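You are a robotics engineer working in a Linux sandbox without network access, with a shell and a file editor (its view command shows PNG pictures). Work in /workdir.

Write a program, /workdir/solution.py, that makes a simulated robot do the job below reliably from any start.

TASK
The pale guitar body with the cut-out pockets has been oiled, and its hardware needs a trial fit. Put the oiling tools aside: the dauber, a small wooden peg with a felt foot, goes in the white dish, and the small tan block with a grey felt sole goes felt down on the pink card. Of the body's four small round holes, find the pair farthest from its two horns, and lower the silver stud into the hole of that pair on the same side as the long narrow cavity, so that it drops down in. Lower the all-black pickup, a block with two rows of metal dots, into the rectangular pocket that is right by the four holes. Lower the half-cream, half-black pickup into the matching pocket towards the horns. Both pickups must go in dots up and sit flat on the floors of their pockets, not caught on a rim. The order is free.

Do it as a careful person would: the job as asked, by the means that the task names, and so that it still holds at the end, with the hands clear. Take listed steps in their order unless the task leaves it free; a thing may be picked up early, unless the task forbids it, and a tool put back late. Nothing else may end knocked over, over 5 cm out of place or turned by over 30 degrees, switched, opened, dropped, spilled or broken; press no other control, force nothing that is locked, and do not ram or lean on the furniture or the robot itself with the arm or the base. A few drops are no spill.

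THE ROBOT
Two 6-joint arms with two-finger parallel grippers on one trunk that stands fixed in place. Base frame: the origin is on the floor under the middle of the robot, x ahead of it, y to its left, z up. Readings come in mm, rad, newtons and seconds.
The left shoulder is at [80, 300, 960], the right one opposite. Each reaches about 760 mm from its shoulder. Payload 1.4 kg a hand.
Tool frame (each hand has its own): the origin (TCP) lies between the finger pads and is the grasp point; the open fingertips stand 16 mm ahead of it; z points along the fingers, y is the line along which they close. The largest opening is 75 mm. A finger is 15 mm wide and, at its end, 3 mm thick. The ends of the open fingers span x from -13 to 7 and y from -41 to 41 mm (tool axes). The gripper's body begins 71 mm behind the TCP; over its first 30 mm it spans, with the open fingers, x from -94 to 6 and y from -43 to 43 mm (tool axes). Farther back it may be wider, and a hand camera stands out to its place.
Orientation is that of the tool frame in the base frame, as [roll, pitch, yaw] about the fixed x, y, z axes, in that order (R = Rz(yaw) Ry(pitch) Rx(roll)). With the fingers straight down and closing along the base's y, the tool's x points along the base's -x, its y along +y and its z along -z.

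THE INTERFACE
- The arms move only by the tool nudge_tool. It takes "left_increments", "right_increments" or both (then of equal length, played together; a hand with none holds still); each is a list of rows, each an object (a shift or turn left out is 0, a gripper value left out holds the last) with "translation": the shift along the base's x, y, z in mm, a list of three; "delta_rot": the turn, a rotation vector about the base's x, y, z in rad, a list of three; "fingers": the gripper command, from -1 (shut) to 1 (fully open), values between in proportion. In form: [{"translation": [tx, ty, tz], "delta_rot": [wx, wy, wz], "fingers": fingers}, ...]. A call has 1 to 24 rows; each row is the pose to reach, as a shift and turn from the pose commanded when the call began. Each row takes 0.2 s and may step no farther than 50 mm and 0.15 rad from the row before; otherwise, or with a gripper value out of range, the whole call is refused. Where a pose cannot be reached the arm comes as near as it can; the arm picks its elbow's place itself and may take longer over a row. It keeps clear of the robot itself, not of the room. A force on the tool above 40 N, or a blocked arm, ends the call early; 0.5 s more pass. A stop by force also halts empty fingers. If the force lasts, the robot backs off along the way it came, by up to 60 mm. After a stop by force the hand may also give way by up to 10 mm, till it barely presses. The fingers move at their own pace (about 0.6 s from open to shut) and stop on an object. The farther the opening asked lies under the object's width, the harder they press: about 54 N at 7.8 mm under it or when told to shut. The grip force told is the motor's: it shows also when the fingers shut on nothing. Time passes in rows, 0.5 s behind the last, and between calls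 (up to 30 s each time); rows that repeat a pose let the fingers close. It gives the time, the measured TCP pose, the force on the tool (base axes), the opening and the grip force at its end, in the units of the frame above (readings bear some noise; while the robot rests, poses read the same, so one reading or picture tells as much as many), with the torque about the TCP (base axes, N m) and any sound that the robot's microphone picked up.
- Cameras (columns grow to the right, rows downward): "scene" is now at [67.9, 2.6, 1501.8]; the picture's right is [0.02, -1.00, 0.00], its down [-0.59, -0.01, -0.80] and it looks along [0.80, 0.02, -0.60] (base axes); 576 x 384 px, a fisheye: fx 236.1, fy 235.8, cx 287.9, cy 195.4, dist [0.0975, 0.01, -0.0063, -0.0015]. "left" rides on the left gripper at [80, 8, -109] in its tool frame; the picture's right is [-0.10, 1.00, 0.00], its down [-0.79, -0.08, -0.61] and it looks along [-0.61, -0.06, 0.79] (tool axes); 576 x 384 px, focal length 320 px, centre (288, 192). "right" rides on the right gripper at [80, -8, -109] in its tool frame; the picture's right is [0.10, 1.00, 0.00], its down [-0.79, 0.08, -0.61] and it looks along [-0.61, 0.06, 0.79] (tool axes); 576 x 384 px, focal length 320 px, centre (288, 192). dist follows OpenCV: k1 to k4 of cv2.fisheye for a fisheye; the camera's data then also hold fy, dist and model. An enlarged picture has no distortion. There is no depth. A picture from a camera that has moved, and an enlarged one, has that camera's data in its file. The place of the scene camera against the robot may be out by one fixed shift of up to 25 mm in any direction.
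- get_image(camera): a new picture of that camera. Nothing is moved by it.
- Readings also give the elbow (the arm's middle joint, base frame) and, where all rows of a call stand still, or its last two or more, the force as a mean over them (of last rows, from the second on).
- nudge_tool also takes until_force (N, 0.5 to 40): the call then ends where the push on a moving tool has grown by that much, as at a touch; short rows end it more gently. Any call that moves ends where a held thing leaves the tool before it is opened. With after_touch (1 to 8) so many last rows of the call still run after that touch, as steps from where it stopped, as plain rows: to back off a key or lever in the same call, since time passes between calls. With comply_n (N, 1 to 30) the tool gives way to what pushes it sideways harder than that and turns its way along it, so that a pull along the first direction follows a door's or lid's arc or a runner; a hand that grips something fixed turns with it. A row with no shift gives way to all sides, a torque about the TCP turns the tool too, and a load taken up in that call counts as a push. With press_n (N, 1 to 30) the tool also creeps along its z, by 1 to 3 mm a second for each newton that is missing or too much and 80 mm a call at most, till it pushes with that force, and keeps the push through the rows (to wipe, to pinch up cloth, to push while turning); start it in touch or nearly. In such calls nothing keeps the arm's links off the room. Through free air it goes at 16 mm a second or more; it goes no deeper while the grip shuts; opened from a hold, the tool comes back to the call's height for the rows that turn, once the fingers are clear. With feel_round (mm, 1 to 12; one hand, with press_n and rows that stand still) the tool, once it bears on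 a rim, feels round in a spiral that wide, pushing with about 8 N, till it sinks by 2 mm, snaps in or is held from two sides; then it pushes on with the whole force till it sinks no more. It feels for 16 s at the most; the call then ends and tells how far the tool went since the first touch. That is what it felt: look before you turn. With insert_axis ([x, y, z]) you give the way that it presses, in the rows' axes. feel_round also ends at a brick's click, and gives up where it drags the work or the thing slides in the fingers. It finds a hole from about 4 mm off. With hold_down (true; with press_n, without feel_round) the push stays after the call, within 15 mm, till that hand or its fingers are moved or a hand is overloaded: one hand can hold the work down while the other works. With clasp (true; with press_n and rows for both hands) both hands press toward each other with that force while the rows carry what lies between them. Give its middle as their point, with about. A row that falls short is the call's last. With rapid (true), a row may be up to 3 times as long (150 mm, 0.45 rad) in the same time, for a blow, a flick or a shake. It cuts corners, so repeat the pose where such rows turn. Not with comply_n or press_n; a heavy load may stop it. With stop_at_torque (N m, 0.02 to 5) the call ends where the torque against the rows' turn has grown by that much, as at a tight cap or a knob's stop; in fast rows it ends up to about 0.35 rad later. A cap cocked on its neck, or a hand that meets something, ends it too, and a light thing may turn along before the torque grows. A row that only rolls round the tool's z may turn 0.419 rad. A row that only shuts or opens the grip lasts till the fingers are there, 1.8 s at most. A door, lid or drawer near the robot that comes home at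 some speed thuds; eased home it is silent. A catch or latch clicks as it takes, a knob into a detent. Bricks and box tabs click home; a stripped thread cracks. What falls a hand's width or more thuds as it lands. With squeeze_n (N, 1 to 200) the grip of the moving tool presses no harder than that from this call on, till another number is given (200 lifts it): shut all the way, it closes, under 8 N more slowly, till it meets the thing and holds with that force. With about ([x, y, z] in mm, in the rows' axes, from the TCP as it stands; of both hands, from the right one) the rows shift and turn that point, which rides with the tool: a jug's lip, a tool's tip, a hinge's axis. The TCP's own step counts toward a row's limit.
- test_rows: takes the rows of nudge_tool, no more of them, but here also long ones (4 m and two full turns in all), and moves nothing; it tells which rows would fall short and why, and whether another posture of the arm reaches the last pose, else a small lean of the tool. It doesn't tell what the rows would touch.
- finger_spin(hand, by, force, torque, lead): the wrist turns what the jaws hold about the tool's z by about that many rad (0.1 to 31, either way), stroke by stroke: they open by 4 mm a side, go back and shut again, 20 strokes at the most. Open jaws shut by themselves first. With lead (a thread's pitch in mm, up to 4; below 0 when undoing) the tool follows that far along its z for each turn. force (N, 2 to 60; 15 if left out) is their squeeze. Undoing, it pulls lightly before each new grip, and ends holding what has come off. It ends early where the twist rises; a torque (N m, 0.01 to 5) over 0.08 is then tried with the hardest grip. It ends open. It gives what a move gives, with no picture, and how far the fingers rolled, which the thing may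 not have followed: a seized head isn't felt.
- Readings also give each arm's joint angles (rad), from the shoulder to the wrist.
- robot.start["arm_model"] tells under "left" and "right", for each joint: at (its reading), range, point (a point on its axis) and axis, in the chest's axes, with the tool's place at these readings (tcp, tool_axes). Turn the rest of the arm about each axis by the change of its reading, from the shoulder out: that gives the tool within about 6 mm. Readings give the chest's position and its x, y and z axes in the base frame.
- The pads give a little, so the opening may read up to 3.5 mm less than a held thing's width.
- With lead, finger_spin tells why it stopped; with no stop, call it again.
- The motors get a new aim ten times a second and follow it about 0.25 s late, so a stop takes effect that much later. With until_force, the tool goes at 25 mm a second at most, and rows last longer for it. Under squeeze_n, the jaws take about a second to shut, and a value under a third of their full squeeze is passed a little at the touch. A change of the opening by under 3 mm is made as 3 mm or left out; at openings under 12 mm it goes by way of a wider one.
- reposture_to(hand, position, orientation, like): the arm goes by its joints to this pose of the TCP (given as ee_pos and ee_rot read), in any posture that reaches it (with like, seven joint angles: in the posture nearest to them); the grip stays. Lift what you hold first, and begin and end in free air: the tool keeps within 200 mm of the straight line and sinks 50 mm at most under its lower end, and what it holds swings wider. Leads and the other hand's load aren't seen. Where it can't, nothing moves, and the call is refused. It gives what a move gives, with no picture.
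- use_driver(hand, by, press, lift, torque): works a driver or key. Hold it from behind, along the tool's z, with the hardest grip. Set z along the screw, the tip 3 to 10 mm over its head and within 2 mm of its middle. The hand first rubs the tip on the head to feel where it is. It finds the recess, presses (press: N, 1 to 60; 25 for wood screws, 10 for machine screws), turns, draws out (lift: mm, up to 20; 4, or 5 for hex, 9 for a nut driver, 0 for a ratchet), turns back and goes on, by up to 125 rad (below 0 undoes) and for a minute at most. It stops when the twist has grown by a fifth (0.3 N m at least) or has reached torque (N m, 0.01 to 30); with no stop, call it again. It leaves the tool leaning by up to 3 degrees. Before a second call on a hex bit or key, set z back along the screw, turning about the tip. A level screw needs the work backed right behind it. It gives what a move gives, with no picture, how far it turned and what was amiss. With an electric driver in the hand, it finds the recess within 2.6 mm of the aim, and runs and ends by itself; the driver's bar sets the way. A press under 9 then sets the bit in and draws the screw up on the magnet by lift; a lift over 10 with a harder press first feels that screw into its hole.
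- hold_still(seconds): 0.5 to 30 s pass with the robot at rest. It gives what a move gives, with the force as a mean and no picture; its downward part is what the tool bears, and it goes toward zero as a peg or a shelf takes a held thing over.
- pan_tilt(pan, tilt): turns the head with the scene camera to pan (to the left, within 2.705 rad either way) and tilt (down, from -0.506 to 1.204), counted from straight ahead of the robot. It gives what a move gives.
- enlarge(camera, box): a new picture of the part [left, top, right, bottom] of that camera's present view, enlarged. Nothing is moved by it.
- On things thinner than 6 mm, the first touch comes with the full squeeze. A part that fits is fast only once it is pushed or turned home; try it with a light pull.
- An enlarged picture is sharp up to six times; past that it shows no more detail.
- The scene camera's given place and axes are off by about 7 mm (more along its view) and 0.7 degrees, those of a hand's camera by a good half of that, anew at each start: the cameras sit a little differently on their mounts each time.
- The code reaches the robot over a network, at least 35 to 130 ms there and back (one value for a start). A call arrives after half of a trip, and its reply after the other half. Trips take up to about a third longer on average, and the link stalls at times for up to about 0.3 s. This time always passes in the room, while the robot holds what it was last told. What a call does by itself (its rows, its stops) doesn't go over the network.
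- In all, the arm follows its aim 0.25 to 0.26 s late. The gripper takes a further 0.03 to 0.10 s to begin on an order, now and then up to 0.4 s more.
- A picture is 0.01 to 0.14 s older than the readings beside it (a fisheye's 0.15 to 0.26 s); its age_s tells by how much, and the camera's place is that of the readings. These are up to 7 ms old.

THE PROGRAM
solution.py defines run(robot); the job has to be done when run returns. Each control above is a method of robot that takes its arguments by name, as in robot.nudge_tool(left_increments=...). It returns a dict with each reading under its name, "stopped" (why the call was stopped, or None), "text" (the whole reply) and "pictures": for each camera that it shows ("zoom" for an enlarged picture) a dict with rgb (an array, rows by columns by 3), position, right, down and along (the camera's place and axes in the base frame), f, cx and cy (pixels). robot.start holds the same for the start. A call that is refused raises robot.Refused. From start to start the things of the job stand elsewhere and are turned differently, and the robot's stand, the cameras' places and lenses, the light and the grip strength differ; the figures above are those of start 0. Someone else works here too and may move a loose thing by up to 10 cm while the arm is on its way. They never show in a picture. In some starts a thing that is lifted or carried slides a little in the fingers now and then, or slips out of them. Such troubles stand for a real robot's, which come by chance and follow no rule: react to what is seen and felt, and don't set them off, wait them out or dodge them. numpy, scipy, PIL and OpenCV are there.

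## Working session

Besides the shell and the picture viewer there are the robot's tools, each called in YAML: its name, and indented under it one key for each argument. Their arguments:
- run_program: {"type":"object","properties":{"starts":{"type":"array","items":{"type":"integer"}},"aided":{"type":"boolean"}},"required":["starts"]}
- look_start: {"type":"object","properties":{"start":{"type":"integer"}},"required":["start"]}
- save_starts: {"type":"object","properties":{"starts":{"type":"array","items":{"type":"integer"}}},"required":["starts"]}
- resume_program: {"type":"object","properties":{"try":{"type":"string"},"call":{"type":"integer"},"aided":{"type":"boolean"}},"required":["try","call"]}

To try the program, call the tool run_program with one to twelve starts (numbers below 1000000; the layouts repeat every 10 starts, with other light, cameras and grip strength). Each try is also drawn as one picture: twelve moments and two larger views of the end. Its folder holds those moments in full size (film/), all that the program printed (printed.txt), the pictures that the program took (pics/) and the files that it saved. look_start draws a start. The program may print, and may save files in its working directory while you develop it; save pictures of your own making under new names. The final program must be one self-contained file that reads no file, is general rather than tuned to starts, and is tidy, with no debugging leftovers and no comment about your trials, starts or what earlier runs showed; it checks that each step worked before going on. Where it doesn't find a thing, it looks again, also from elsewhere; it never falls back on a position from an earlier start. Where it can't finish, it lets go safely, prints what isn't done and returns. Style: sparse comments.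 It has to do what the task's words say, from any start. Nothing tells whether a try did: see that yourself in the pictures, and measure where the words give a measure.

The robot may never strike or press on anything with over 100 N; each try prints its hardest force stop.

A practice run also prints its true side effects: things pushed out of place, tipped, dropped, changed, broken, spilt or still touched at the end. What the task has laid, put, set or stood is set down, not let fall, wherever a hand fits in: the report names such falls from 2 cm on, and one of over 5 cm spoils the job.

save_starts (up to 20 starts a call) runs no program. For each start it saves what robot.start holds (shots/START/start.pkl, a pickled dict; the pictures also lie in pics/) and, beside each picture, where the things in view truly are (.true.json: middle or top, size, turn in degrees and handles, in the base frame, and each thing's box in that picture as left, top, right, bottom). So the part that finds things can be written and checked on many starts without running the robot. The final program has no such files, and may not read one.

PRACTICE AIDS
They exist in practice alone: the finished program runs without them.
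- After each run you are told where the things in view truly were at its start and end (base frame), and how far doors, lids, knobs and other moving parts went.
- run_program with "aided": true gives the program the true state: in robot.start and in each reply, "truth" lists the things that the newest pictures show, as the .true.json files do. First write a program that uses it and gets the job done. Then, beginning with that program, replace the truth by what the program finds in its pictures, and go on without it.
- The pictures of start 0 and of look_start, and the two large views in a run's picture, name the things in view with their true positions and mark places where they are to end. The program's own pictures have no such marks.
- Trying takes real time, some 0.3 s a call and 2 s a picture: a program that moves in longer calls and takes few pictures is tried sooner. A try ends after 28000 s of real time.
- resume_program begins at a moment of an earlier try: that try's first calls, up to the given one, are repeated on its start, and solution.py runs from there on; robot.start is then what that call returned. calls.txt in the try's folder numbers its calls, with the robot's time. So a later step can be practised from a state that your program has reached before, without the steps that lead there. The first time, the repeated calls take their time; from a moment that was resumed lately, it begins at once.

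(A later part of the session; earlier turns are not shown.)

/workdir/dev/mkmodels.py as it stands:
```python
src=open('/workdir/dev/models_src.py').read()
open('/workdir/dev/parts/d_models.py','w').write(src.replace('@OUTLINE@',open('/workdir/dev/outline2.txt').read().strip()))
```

View /workdir/dev/v.png

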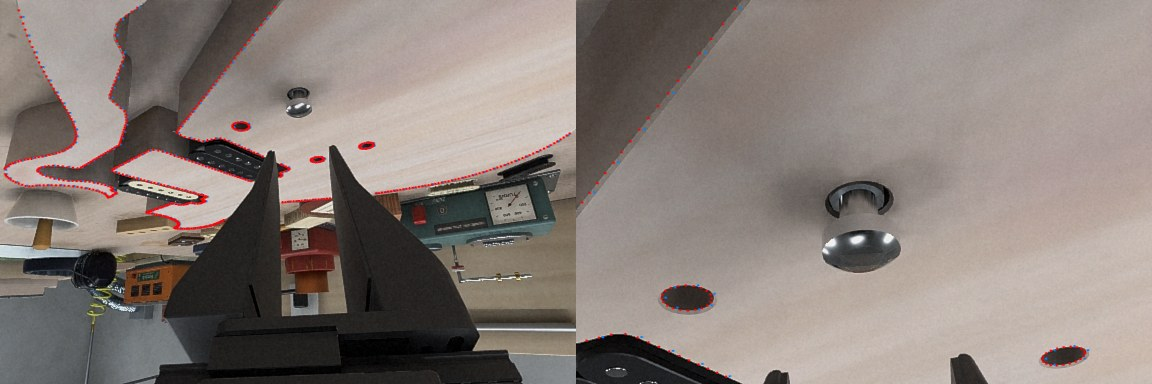

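```bash
cd /workdir/dev; ls; tail -5 t31.out; grep "^1" t31.log | head -30; wc -l t31.log; pgrep -af t31
```

```text
__pycache__
ba0.pkl
ba1.pkl
ba2.pkl
ba_guitar.py
ba_guitar2.py
build.sh
cams.pkl
ed.py
ex.py
exp1.py
exp10.py
exp11.py
exp12.py
exp13.py
exp14.py
exp15.py
exp16.py
exp17.py
exp18.py
exp19.py
exp2.py
exp20.py
exp21.py
exp22.py
exp23.py
exp24.py
exp3.py
exp4.py
exp5.py
exp6.py
exp7.py
exp8.py
exp9.py
expc.py
eyes.pkl
finger_ba.py
fr1.py
fr2.py
fr3.py
fr4.pkl
fr4.py
fr5.py
fr6.py
h1.pkl
h2.pkl
h3.pkl
h4.pkl
h5.pkl
h6.pkl
kin0.py
last_solution.py
lib.py
mkmodels.py
mkplans.py
models_src.py
mont.py
norm_guitar.py
outline.txt
outline2.txt
parts
parts_old_1
parts_old_2
parts_old_3
parts_old_4
parts_old_5
parts_old_6
parts_old_7
parts_old_8
plans
plot.py
reg.py
show.py
summ.py
sw.pkl
sw2.pkl
t1.py
t10.py
t11.py
t12.py
t13.py
t14.py
t15.py
t16.py
t17.py
t18.py
t19.py
t2.py
t20.py
t21.py
t22.py
t23.py
t24.py
t25.py
t26.py
t27.py
t28.py
t29.py
t3.py
t30.py
t31.log
t31.out
t31.py
t32.py
t4.py
t5.py
t6.py
t7.py
t8.py
t9.py
tracer.py
truth.pkl
v.png
vis0.py
26 t31.log
```

```bash
cd /workdir/dev; cat build.sh; wc -l parts/*.py; cat t31.py
```

```text
#!/bin/bash
cd /workdir/dev; python3 mkmodels.py
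if [ "$1" = final ]; then cat parts/*.py > ../solution.py; else cat parts/*.py tracer.py > ../solution.py; fi
python3 -m pyflakes ../solution.py 2>/dev/null; python3 -c "import ast;ast.parse(open('../solution.py').read())"
  125 parts/a_geom.py
  196 parts/c_vision.py
  129 parts/d_models.py
  258 parts/e_arm.py
  353 parts/f_world.py
  460 parts/g_job.py
 1521 total
from t13 import *
import multiprocessing as mp
cv2.setNumThreads(1)
RUNS=['048_start90','048_start85','048_start83','048_start86','048_start88']
import functools,copy
_state=functools.lru_cache(None)(state)
def state(*a): return copy.deepcopy(_state(*a))
def one(seed):
    rng=np.random.default_rng(seed);run=RUNS[seed%5]
    j=state(run,13);j.arms=state(run,47).arms;w=j.world;s=int(run.split('start')[1])%10
    g0=np.r_[TRUTH[s]['guitar body']['centre'][:2],942];off=w.guitar[:3,3]-g0
    g=np.array([rng.choice([569,619]),rng.choice([-6,-56,-106]),942.])
    shift=pose(g-g0);w.guitar=shift@w.guitar
    for t in w.things: t.T=shift@t.T
    w.plan.tint=0*w.plan.tint
    def at(dx,dy): return pose(np.array([g[0]+dx,g[1]+dy,900])+off*[1,1,0],rng.uniform(0,2*np.pi)*UP)
    def free(th):
        h=w.heights(6,but=th);p=apply(th.T,th.shape.points)
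        p=np.vstack([p,th.T[:3,3],(p+th.T[:3,3])/2,along(closed(p[cv2.convexHull(np.float32(p[:,:2]),returnPoints=False)[:,0]]),4)[0]])
        return h[w.cell(p)].max()<BENCH+0.5 and p[:,0].min()>g[0]-200
    for t in (j.dish,j.card,j.black): t.T=None
    for th,xr,yr in ((j.dish,(-85,65),(-460,-265)),(j.card,(-140,30),(300,550)),(j.black,(-110,75),(255,420))):
        while True:
            th.T=at(rng.uniform(*xr),rng.uniform(*yr))
            if free(th): break
    moved=''
    if seed%2:
        th=[j.dish,j.card,j.black,j.cream,j.stud][rng.integers(5)];T0=th.T
        while True:
            a=rng.uniform(0,2*np.pi);r=rng.uniform(30,100)
            th.T=nudged(T0,np.r_[r*np.cos(a),r*np.sin(a),0,0,0,rng.uniform(-.5,.5)])
            if free(th): break
        moved=th.name[:6]
    line=f'{seed} g{g[:2]} moved {moved}:';bad=False;worst=0
    for th in j.order:
        line+=' | '+th.name[:5]
        for hop in range(4):
            try:
                pick,seq=j.choose(th);place,spot=seq.args if seq.func.__name__=='put' else (None,None)
                if seq.func.__name__=='drag': spot=pose(seq.args[1])@th.T;line+=' DRAG%s t%.0f'%(seq.args[1][:2].round(),np.arccos(-pick.tool[2,2])/DEG)
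            except Failed as e:
                h=j.holders.get(th,th)
                line+=' FAIL picks %d at %s yaw %.0f rel %s'%(len(grips(w,w.heights(2,but=th),j.arms,th,th.T)),(h.T[:2,3]-off[:2]).round(),bearing(h.T[:,0])/DEG%180,(h.T[:2,3]-off[:2]-g[:2]).round());bad=True;break
            line+=' %s%d[%.1f %.1f]'%(pick.arm.side[0],pick.width,pick.cost,place.cost if place else 0)
            worst=max(worst,pick.cost,place.cost if place else 0)
            if spot is not None: th.T=spot
            elif th is j.stud and place: th.T=raised(j.goal(th),18)
            else: th.T=j.goal(th);break
        else: line+=' LOOP';bad=True
    return bad,worst,line
if __name__=='__main__':
    R=[]
    with mp.Pool(2) as P:
        for r in P.imap_unordered(one,eval(sys.argv[1])): R.append(r);print(int(r[0]),'%.1f'%r[1],r[2],file=sys.stderr,flush=True)
    print('bad',sum(r[0] for r in R),'of',len(R))
    for r in sorted(R,key=lambda r:(-r[0],-r[1]))[:16]: print(r[2])
```

```bash
cd /workdir/dev; cat t31.log | cut -c1-200; cat t31.out; nproc; ps aux | grep python | head
```

```text
multiprocessing.pool.RemoteTraceback: 
"""
Traceback (most recent call last):
  File "/workdir/dev/t31.py", line 10, in one
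    j=state(run,13);j.arms=state(run,47).arms;w=j.world;s=int(run.split('start')[1])%10
  File "/workdir/dev/t31.py", line 7, in state
    def state(*a): return copy.deepcopy(_state(*a))
                                        ~~~~~~^^^^
  File "/workdir/dev/t13.py", line 17, in state
    j.world.plan=j.world.plan_view([View(load(f)) for f in Z])
                 ~~~~~~~~~~~~~~~~~^^^^^^^^^^^^^^^^^^^^^^^^^^^^
TypeError: World.plan_view() missing 1 required positional argument: 'eye'
"""

The above exception was the direct cause of the following exception:

Traceback (most recent call last):
  File "/workdir/dev/t31.py", line 54, in <module>
    for r in P.imap_unordered(one,eval(sys.argv[1])): R.append(r);print(int(r[0]),'%.1f'%r[1],r[2],file=sys.stderr,flush=True)
             ~~~~~~~~~~~~~~~~^^^^^^^^^^^^^^^^^^^^^^^
TypeError: World.plan_view() missing 1 required positional argument: 'eye'
2
agent    28678  0.0  0.0   4320  2664 ?        S    17:34   0:00 grep python
```

```bash
cd /workdir/dev; ./build.sh final; cat ../solution.py | sed -n 1,460p
```

```text
"""Trial fit of guitar hardware: clears away the oiling tools, then seats a stud and two pickups."""
import itertools
from collections import Counter, namedtuple
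from functools import partial

import cv2
import numpy as np
from scipy.linalg import block_diag
from scipy.spatial.transform import Rotation

UP = np.array([0.0, 0.0, 1.0])
DEG = np.pi / 180


class Failed(Exception):
    pass


# ---------------------------------------------------------------- geometry (mm, rad, 4 x 4 poses)

def pose(at=(0, 0, 0), rot=None):
    T = np.eye(4)
    T[:3, 3] = at
    if rot is not None:
        T[:3, :3] = turn(rot) if np.ndim(rot) == 1 else rot
    return T


def turn(vector):
    return cv2.Rodrigues(np.asarray(vector, float))[0]


def turn_between(A, B):
    return Rotation.from_matrix(B[:3, :3] @ A[:3, :3].T).as_rotvec()


def inv(T):
    return pose(-T[:3, :3].T @ T[:3, 3], T[:3, :3].T)


def apply(T, points):
    return np.asarray(points) @ T[:3, :3].T + T[:3, 3]


def nudged(T, twist):
    """T shifted by twist[:3] and turned about its own origin by twist[3:], both in the outer axes."""
    return pose(T[:3, 3] + twist[:3], turn(twist[3:]) @ T[:3, :3])


def twist_between(A, B):
    return np.r_[B[:3, 3] - A[:3, 3], turn_between(A, B)]


def raised(T, height):
    return pose(T[:3, 3] + height * UP, T[:3, :3])


def unit(v):
    return v / np.maximum(np.linalg.norm(v, axis=-1, keepdims=True), 1e-9)


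def wrap(angle):
    return (angle + np.pi) % (2 * np.pi) - np.pi


def bearing(v):
    return np.arctan2(v[1], v[0])


def lean_of(T):
    return np.arccos(np.clip(T[2, 2], -1, 1))


def spread(*sigmas):
    return np.diag(np.square(np.hstack(sigmas)))


def hand_axes(heading, tilt):
    """Tool axes with a level closing line and the fingers tilted from straight down towards the heading."""
    z = np.array([np.sin(tilt) * np.cos(heading), np.sin(tilt) * np.sin(heading), -np.cos(tilt)])
    y = np.array([-np.sin(heading), np.cos(heading), 0.0])
    return np.c_[np.cross(y, z), y, z]


def ring(radius, z, centre=(0, 0), count=24):
    a = np.arange(count) * 2 * np.pi / count
    return np.c_[centre[0] + radius * np.cos(a), centre[1] + radius * np.sin(a), np.full(count, z)]


def lathe(*profile):
    return np.vstack([ring(radius, z) for radius, z in profile])


def rounded(length, width, radius, z, y=0.0):
    a = np.linspace(0, np.pi / 2, 5)
    corner = np.c_[length / 2 - radius * (1 - np.cos(a)), width / 2 - radius * (1 - np.sin(a))]
    half = np.vstack([corner, corner[::-1] * [-1, 1]])
    return np.c_[np.vstack([half, -half]) + [0, y], np.full(20, z)]


def slab(length, width, radius, low, high, y=0.0):
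    return np.vstack([rounded(length, width, radius, z, y) for z in (low, high)])


def box(xs, ys, zs):
    return np.array(list(itertools.product(xs, ys, zs)), float)


def along(line, step):
    """Evenly spaced points of a polyline, with its direction at each."""
    run = np.r_[0, np.cumsum(np.linalg.norm(np.diff(line, axis=0), axis=1))]
    count = max(int(run[-1] / step), 1)
    s = (np.arange(count) + 0.5) * run[-1] / count
    i = np.clip(np.searchsorted(run, s) - 1, 0, len(line) - 2)
    direction = unit(line[i + 1] - line[i])
    return line[i] + direction * (s - run[i])[:, None], direction


def closed(line):
    return np.vstack([line, line[:1]])


def widened(image, radius):
    size = 2 * int(round(radius)) + 1
    return cv2.dilate(image, cv2.getStructuringElement(cv2.MORPH_ELLIPSE, (size, size)))


# ---------------------------------------------------------------- pictures and edge fitting

class View:
    """One pinhole picture, prepared for edge search."""

    def __init__(self, picture):
        self.rgb = np.ascontiguousarray(picture["rgb"], np.uint8)
        self.f = float(picture["f"])
        self.centre = np.array([picture["cx"], picture["cy"]]) - 0.5
        self.size = np.array(self.rgb.shape[1::-1])
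        u, _, v = np.linalg.svd(np.array([picture["right"], picture["down"], picture["along"]]).T)
        self.told = pose(picture["position"], u @ v)
        lab = cv2.cvtColor(self.rgb.astype(np.float32) / 255, cv2.COLOR_RGB2Lab)
        self.lab = np.dstack([cv2.GaussianBlur(lab[..., 0], (0, 0), 0.8), cv2.GaussianBlur(lab[..., 1:], (0, 0), 1.3)])
        self.hidden = np.zeros(self.rgb.shape[:2], np.uint8)

    def pixels(self, points):
        return self.centre + self.f * points[..., :2] / np.maximum(points[..., 2:], 5.0)

    def rays(self, pixels):
        pixels = np.atleast_2d(pixels)
        return np.c_[(pixels - self.centre) / self.f, np.ones(len(pixels))]

    def inside(self, pixels, margin=4):
        return ((pixels >= margin) & (pixels < self.size - 1 - margin)).all(-1)

    def sample(self, image, pixels):
        pixels = pixels.astype(np.float32)
        return cv2.remap(image, pixels[..., 0], pixels[..., 1], cv2.INTER_LINEAR, borderMode=cv2.BORDER_REPLICATE)

    def cover(self, solids, margin=3):
        """Mask of convex solids given in the camera's frame."""
        mask = np.zeros(self.rgb.shape[:2], np.uint8)
        for solid in solids:
            solid = solid[solid[:, 2] > 10]
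            if len(solid) > 2:
                corners = np.clip(self.pixels(solid), -9999, 9999).round().astype(np.int32)
                cv2.fillConvexPoly(mask, cv2.convexHull(corners), 1)
        return cv2.dilate(mask, np.ones((2 * margin + 1,) * 2, np.uint8))


class Edges:
    """Edge points of a model in one view; the outside lies to the left of each direction in the picture.

    A point's shade is the Lab change expected on the way out, or zero where any change will do.
    """

    def __init__(self, view, T, points, directions, shades, hidden=None):
        seen = apply(T, points)
        pixels = view.pixels(seen)
        keep = view.inside(pixels) & (seen[:, 2] > 20)
        at = pixels[keep].round().astype(int)
        free = view.hidden[at[:, 1], at[:, 0]] == 0
        keep[keep] = free if hidden is None else free & (hidden[at[:, 1], at[:, 0]] == 0)
        self.view, self.points, self.shades, self.pixels = view, points[keep], shades[keep], pixels[keep]
        ahead = unit(view.pixels(apply(T, self.points + 0.05 * directions[keep])) - self.pixels)
        self.normals = np.c_[ahead[:, 1], -ahead[:, 0]]

    def motions(self, T):
        """How each point's pixel moves with a twist of the model in the camera's axes."""
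        seen = apply(T, self.points)
        shift = np.zeros((len(seen), 2, 3))
        shift[:, 0, 0] = shift[:, 1, 1] = 1
        shift[:, :, 2] = -seen[:, :2] / seen[:, 2:]
        shift *= self.view.f / seen[:, 2, None, None]
        return np.dstack([shift, np.cross((seen - T[:3, 3])[:, None], shift)])

    def strength(self, change):
        expected = np.einsum("n...c,nc->n...", change, self.shades)
        free = ~self.shades.any(1)
        expected[free] = np.linalg.norm(change[free] * [1, 1.5, 1.5], axis=-1)
        return expected

    def search(self, reach):
        """Distance along each normal to the likeliest edge, and that edge's contrast."""
        steps = np.arange(-reach - 1, reach + 1.01, 0.5)
        line = self.pixels[:, None] + self.normals[:, None] * steps[:, None]
        side = self.normals[:, None, ::-1] * [1, -1]
        profile = sum(self.view.sample(self.view.lab, line + k * side) for k in (-1.2, 0, 1.2)) / 3
        slope, steps = self.strength(profile[:, 2:] - profile[:, :-2]), steps[2:-2]
        before, here, after = slope[:, :-2], slope[:, 1:-1], slope[:, 2:]
        merit = np.where((here > before) & (here >= after), np.clip(here, 0, 10), 0)
        merit = merit * np.exp(-0.5 * (steps / reach) ** 2)
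        best = np.arange(len(merit)), merit.argmax(1)
        a, b, c = before[best], here[best], after[best]
        offset = np.clip(0.25 * (a - c) / np.minimum(a - 2 * b + c, -1e-6), -0.5, 0.5)
        return steps[best[1]] + offset, np.where(merit[best] > 0, b, 0)

    def best_shift(self, reach, step):
        """The picture shift that lays these edges best on the picture's own."""
        if len(self.points) < 8:
            return np.zeros(2)
        smooth = cv2.GaussianBlur(self.view.lab, (0, 0), 0.6 * step)
        grid = np.arange(-(reach // step), reach // step + 1) * step
        shifts = np.array(list(itertools.product(grid, grid)), float)
        spots = self.pixels[:, None] + shifts
        across = 0.5 * step * self.normals[:, None]
        change = self.view.sample(smooth, spots + across) - self.view.sample(smooth, spots - across)
        across = across[..., ::-1] * [1, -1]
        lengthwise = self.view.sample(smooth, spots + across) - self.view.sample(smooth, spots - across)
        slope = self.strength(change)
        merit = slope / (np.abs(slope) + 2 * np.linalg.norm(lengthwise, axis=-1) + 1.5)
        merit = (merit * self.view.inside(spots) * (self.view.sample(self.view.hidden, spots) == 0)).mean(0)
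        return shifts[merit.argmax()]


Fit = namedtuple("Fit", "x cov share hits merit")
NEAR = [8, 8, 6, 4, 4, 3, 2]  # reaches of the edge search in pixels, round by round


def fit(views, model, place, prior, reaches, shift=None, start=None):
    """Finds the parameters x, with the prior N(0, prior), that lay a model's edges on pictures of one camera.

    place(x) is the model's pose in the camera's frame; shift = (reach, step) first slides it over the first picture.
    """
    x = np.zeros(len(prior)) if start is None else np.array(start, float)
    known = np.linalg.inv(prior)
    T = place(x)
    twists = np.array([twist_between(T, place(x + d)) / d.sum() for d in np.diag(1e-3 * np.sqrt(np.diag(prior)))]).T
    if shift:
        edges = model(views[0], T)
        goal = edges.pixels + edges.best_shift(*shift)
        for _ in range(3 if len(goal) else 0):
            T = place(x)
            J = edges.motions(T).reshape(-1, 6) @ twists
            miss = (goal - views[0].pixels(apply(T, edges.points))).ravel()
            weight = 2.0 / len(goal)
            x = x + np.linalg.solve(known + weight * J.T @ J, weight * J.T @ miss - known @ x)
    for least in reaches:
        T = place(x)
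        A, b, found = known.copy(), -known @ x, np.zeros(0)
        for view in views:
            edges = model(view, T)
            if len(edges.points) < 3:
                continue
            scale = view.f / apply(T, edges.points)[:, 2]
            reach = max(least, round(0.7 * np.median(scale)))
            miss, contrast = edges.search(reach)
            J = np.einsum("nij,ni->nj", edges.motions(T), edges.normals) @ twists
            trust = (contrast > 0.8) * np.minimum(contrast / 4, 1) / (1 + (3 * miss / reach) ** 2) ** 2
            # Neighbouring points share their errors, so many of them count no more than a few dozen.
            weight = trust / (0.15 * reach ** 2) * min(1, 60 / len(miss))
            A += J.T @ (J * weight[:, None])
            b += J.T @ (weight * miss)
            found = np.r_[found, contrast * (np.abs(miss) < np.maximum(1.3, 0.5 * scale))]
        x = x + np.linalg.solve(A, b)
    hits, count = int((found > 1.2).sum()), max(len(found), 1)
    return Fit(x, np.linalg.inv(A), hits / count, hits, np.minimum(found / 10, 1).sum() / count)


def best_fit(views, model, place, prior, shift, start=None):
    """Tries nearer and wider searches, with and without sliding first, till one finds most of the edges."""
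    fits = []
    for reaches, slide in itertools.product((NEAR, [24, 24, 20, 16, 12, 12] + NEAR), (shift, None)):
        fits.append(fit(views, model, place, prior, reaches, slide, start))
        if fits[-1].share > 0.8:
            break
    return max(fits, key=lambda found: found.hits)


class Shape:
    """A thing as convex solids, each with the shade of its outline, and marks that show between two elevations."""

    def __init__(self, solids, marks=()):
        self.solids = [solid for solid, _ in solids]
        self.shades = [shade for _, shade in solids]
        self.marks = marks
        self.points = np.vstack(self.solids)

    def outline(self, view, T):
        hulls = []
        for solid in self.solids:
            pixels = view.pixels(apply(T, solid)).astype(np.float32)
            order = cv2.convexHull(pixels, clockwise=False, returnPoints=False)[:, 0]
            hulls.append((solid[order], pixels[order]))
        spacing = max(0.5, 3.0 * T[2, 3] / view.f)
        found = []
        for k, ((corners, _), shade) in enumerate(zip(hulls, self.shades)):
            if shade is None:
                continue
            points, directions = along(closed(corners), spacing)
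            pixels = view.pixels(apply(T, points))
            keep = np.ones(len(points), bool)
            for _, other in hulls[:k] + hulls[k + 1:]:
                sides = unit(np.roll(other, -1, 0) - other)
                offset = pixels[:, None] - other
                keep &= (sides[:, 0] * offset[..., 1] - sides[:, 1] * offset[..., 0]).min(1) < 0.3
            found.append((points[keep], directions[keep], np.tile(shade, (keep.sum(), 1))))
        eye = inv(T)[:3, 3]
        for line, shade, lowest, highest in self.marks:
            if lowest < unit(eye - line.mean(0))[2] <= highest:
                points, directions = along(closed(line[::-1]), spacing)
                found.append((points, directions, np.tile(shade, (len(points), 1))))
        return [np.vstack(column).astype(float) for column in zip(*found)]


# ---------------------------------------------------------------- the things of the job, each in its own frame

BENCH, TOP, FLOOR = 900.0, 942.0, 924.0  # heights of the bench, the guitar's top and its pickup pockets' floors
DISH_HEIGHT = 36.3
ANY, LIGHTER, DARKER = (0, 0, 0), (1, 0, 0), (-1, 0, 0)

# Edge of the guitar's top face in tenths of a millimetre; the horns point along -y, the long cavity lies at -x.
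CONTOUR = np.array([pair.split(",") for pair in """
1004,-2159 1043,-2138 1079,-2111 1100,-2090 1136,-2043 1157,-2003 1179,-1948 1193,-1890 1203,-1816 1204,-1741
1198,-1667 1187,-1608 1156,-1493 1098,-1340 1001,-1122 980,-1066 959,-995 939,-893 931,-803 932,-744 942,-655 967,-554
998,-470 1029,-402 1086,-297 1231,-54 1319,102 1394,248 1438,342 1503,509 1540,622 1584,780 1609,882 1632,1014
1644,1117 1646,1207 1639,1311 1623,1399 1595,1499 1543,1623 1485,1727 1395,1846 1333,1910 1287,1948 1226,1991
1161,2028 1107,2054 1010,2090 909,2119 763,2146 644,2159 510,2168 331,2171 123,2167 -100,2169 -500,2155 -653,2138
-756,2123 -844,2104 -972,2066 -1056,2034 -1110,2009 -1163,1981 -1226,1941 -1274,1906 -1342,1847 -1394,1794 -1432,1748
-1475,1687 -1535,1584 -1578,1489 -1602,1419 -1618,1361 -1639,1244 -1645,1169 -1646,1095 -1643,1020 -1630,902 -1604,770
-1555,598 -1495,446 -1421,299 -1337,159 -1278,72 -1127,-132 -1061,-231 -1025,-296 -993,-363 -978,-405 -962,-463
-955,-507 -953,-581 -958,-641 -967,-685 -997,-784 -1059,-936 -1079,-992 -1094,-1050 -1105,-1109 -1108,-1183
-1104,-1243 -1086,-1315 -1057,-1383 -1025,-1434 -985,-1478 -963,-1497 -912,-1529 -884,-1539 -830,-1450 -771,-1383
-725,-1345 -688,-1320 -647,-1301 -605,-1287 -531,-1277 -487,-1281 -443,-1291 -402,-1309 -366,-1335 -336,-1368
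-314,-1407 -303,-1412 -301,-1397 -317,-1234 -328,-1223 -370,-1208 -383,-1200 -389,-1187 -402,-1128 -413,-1119
-442,-1111 -468,-1097 -528,-1092 -587,-1100 -615,-1109 -653,-1132 -721,-1190 -749,-1200 -808,-1208 -837,-1202
-893,-1182 -935,-1139 -950,-1114 -957,-1055 -953,-1025 -924,-957 -868,-909 -797,-885 -784,-878 -775,-866 -770,-852
-769,-345 -772,-301 -884,-8 -931,68 -942,78 -1034,127 -1053,150 -1141,450 -1157,474 -1213,525 -1227,550 -1246,607
-1232,740 -1233,770 -1319,1055 -1319,1070 -1308,1098 -1266,1160 -1244,1179 -1088,1230 -1058,1233 -1044,1229 -984,1185
-973,1174 -960,1148 -644,122 -633,94 -624,82 -611,75 -597,71 -567,69 -552,72 -526,85 -454,104 -445,116 -420,202
-411,214 -398,221 -383,224 273,239 303,236 315,229 325,217 331,188 329,128 336,116 379,105 391,96 399,83 401,68 401,9
396,-20 385,-31 372,-37 342,-41 329,-49 323,-153 317,-166 305,-176 292,-181 262,-184 -423,-202 -498,-198 -572,-210
-585,-217 -595,-228 -602,-257 -604,-734 -598,-748 -588,-759 -575,-766 -441,-777 -292,-778 -39,-769 274,-767 304,-769
318,-774 329,-784 335,-798 339,-827 339,-872 346,-885 390,-893 404,-899 415,-909 421,-923 425,-952 424,-1012 420,-1026
411,-1038 398,-1045 383,-1048 353,-1048 343,-1057 340,-1146 327,-1173 315,-1182 300,-1185 241,-1182 226,-1186
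224,-1201 228,-1305 228,-1663 231,-1678 247,-1680 306,-1676 351,-1677 454,-1690 512,-1705 568,-1725 662,-1771
723,-1814 768,-1853 808,-1897 853,-1956 883,-2008 907,-2062 925,-2119 933,-2163 946,-2171 961,-2173
""".split()], float) / 10
HOLES = np.array([[-47.0, 85.6], [34.4, 87.3], [-42.6, 41.5], [31.1, 49.3]])
HOLE_RADIUS = 4.9

# Seen edges of one finger in the tool's frame, with y counted outward from its pad.
FINGER = np.array([[5.99, 25.02, -53.7], [5.78, 7.59, -11.8], [5.62, 2.79, 15.63], [5.27, 0, 15.07], [-5.99, 0, 15.0],
                   [-26.58, 0.24, -9.74]])


def guitar_edges(step):
    rims = [closed(ring(HOLE_RADIUS, 0, hole)[::-1]) for hole in HOLES]
    lines = [along(closed(np.c_[CONTOUR, np.zeros(len(CONTOUR))]), step)] + [along(rim, step / 2) for rim in rims]
    points, directions = (np.vstack(column) for column in zip(*lines))
    return points, -directions, np.tile(DARKER, (len(points), 1)).astype(float)


GUITAR_EDGES = guitar_edges(3.0)
BRIDGE_POCKET = pose((-5.4, 1.3, FLOOR - TOP), 0.5 * DEG * UP)
NECK_POCKET = pose((-4.2, -97.2, FLOOR - TOP), 0.4 * DEG * UP)
STUD_HOLE = pose((-47.0, 84.4, 916 - TOP))


def guitar_relief():
    """Heights over the guitar's own frame, a millimetre to the cell, with its origin at cell (250, 250)."""
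    top = cv2.fillPoly(np.zeros((500, 500), np.uint8), [(CONTOUR[:, ::-1] + 250).round().astype(np.int32)], 1)
    body = cv2.morphologyEx(top, cv2.MORPH_CLOSE, cv2.getStructuringElement(cv2.MORPH_ELLIPSE, (61, 61)))
    relief = np.where(body, 911.0, BENCH)
    relief[208:284, 230:274] = relief[210:285, 131:174] = FLOOR
    relief[219:274, 72:162] = 911.0
    return np.where(top, TOP, relief).astype(np.float32)


RELIEF = guitar_relief()

# Tints against the bench's colour (logarithms of green, red over green, blue over green) and their spreads.
TINTS = {"orange": ((-0.7, 0.22, -0.46), (0.5, 0.09, 0.11)), "tan": ((-0.05, 0.08, -0.22), (0.25, 0.05, 0.07)),
         "white": ((-0.15, -0.09, 0.06), (0.25, 0.035, 0.035)), "pink": ((-0.08, 0.2, 0.24), (0.4, 0.12, 0.08)),
         "black": ((-1.15, -0.09, 0.11), (0.7, 0.06, 0.06)), "cream": ((0.2, -0.06, 0.01), (0.22, 0.12, 0.14)),
         "chrome": ((-0.5, -0.09, 0.06), (0.7, 0.045, 0.045)), "steel": ((-0.5, -0.01, -0.01), (0.22, 0.06, 0.06))}
WOOD = (0.3, -0.3, -0.9)


class Thing:
    """period: the turn about its upright after which it looks the same (0 if round). probes: (points, tint, weight).

    grips: (heading in its own frame, width, distance short of its middle), taken at grip_height.
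    """

    def __init__(self, name, shape, probes, period, foot, grips=(), grip_height=0.0):
        self.name, self.shape, self.probes, self.period, self.foot = name, shape, probes, period, foot
        self.grips, self.grip_height = grips, grip_height
        self.T = None


def pickup(name, half):
    marks = [(ring(2.4, 18.4, (9.93 * i, y), 10), ANY, 0.25, 1) for i in np.arange(6) - 2.5 for y in (-8.65, 8.65)]
    rim = np.roll(rounded(65.7, 16.7, 8.35, 18.4, 8.7), 3, 0)[:16]
    marks.append((np.vstack([rim, rim * [-1, -1, 1]]), ANY, -1, 0.45))
    bobbins = [(slab(65.7, 16.7, 8.35, 15.8, 18.4, y), shade)
               for y, shade in ((-8.7, LIGHTER), (8.7, LIGHTER if half == "black" else ANY))]
    rows = [box((-27, -10, 10, 27), (4 * side, 13 * side), [18.4]) for side in (-1, 1)]
    if half == "black":
        probes = [(slab(60, 28, 7, 4, 18.4)[::2], "black", 1), (np.vstack(rows), "cream", -0.7)]
    else:
        probes = [(rows[0], "black", 0.5), (rows[1], "cream", 0.5), (rows[1], "black", -0.7)]
    probes.append((rounded(96, 66, 25, 9)[::2], "black", -1.3))
    return Thing(name, Shape([(slab(66, 33.5, 6.8, 1.6, 15.8), LIGHTER)] + bobbins, marks), probes,
                 np.pi if half == "black" else 2 * np.pi, 12, ((0, 34, 0), (0, 34, 14), (np.pi / 2, 66, 0)), 19.5)


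def make_things():
    stud = Shape([(lathe((3.9, 0), (4.55, 1), (4.55, 24.9)), ANY), (lathe((3.2, 24.9), (3.2, 31.8)), ANY),
                  (lathe((6.45, 31.8), (6.45, 34.6), (3.7, 36.5)), ANY)])
    dauber = Shape([(lathe((13, 0), (13, 10)), ANY), (lathe((13, 10), (13, 17.7), (11.4, 20.5), (7.7, 25.7)), WOOD),
                    (lathe((7, 25.7), (8.95, 59.8), (5.2, 63.8)), WOOD)])
    block = Shape([(slab(60, 40, 1.5, 0, 6), ANY),
                   (np.vstack([slab(52.5, 31.5, 0.5, 6, 32), slab(59.2, 38.2, 3.2, 10, 28)]), WOOD)])
    round_block = np.vstack([box((-38, 38), (-12, 12), [32]), box([0], (-28, 28), [32])])
    dish = Shape([(lathe((26.4, 0), (36, 31)), ANY), (lathe((37.9, 31), (37.9, DISH_HEIGHT)), None)],
                 [(ring(37.4, DISH_HEIGHT, count=48), (-0.8, 0.3, 0.5), 0.25, 1)])
    card = Shape([(slab(127, 76, 0.5, 0.5, 1.8), (0, -0.8, 0.6))])
    return (
        Thing("dauber", dauber, [(box([0], [0], (22, 32, 42, 52, 62)), "orange", 1),
                                 (box([0], (-18, 18), (40, 60)), "orange", -1)], 0, 0, ((0, 17.5, 0),), 53),
        Thing("felt block", block, [(box((-22, 0, 22), (-12, 12), [32]), "tan", 1), (round_block, "tan", -1)],
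              np.pi, 12, ((0, 39, 0), (np.pi / 2, 59, 0)), 23),
        pickup("cream and black pickup", "cream"),
        pickup("black pickup", "black"),
        Thing("stud", stud, [(box([0], [0], (4, 9, 14, 19)), "steel", 0.5), (ring(3, 36, count=4), "chrome", 0.5),
                             (box([0], (-10, 10), (10, 20)), "steel", -0.4), (ring(11, 36, count=6), "chrome", -0.5)],
              0, 0, ((0, 13, 0),), 33.2),
        Thing("white dish", dish, [(np.vstack([ring(12, 36, count=4), ring(27, 36, count=8)]), "white", 1),
                                   (ring(50, 36, count=8), "white", -1)], 0, 12),
        Thing("pink card", card, [(box((-55, 0, 55), (-30, 30), [2]), "pink", 1),
                                  (box((-75, 0, 75), (-50, 50), [2]), "pink", -1)], np.pi, 12))


# ---------------------------------------------------------------- the arms

PAD = np.array([-1.5, 0, 7.0])  # the middle of the pads' ends, where things are taken


def finger_edges(gap):
    points, directions = [], []
    for side in (1, -1):
```

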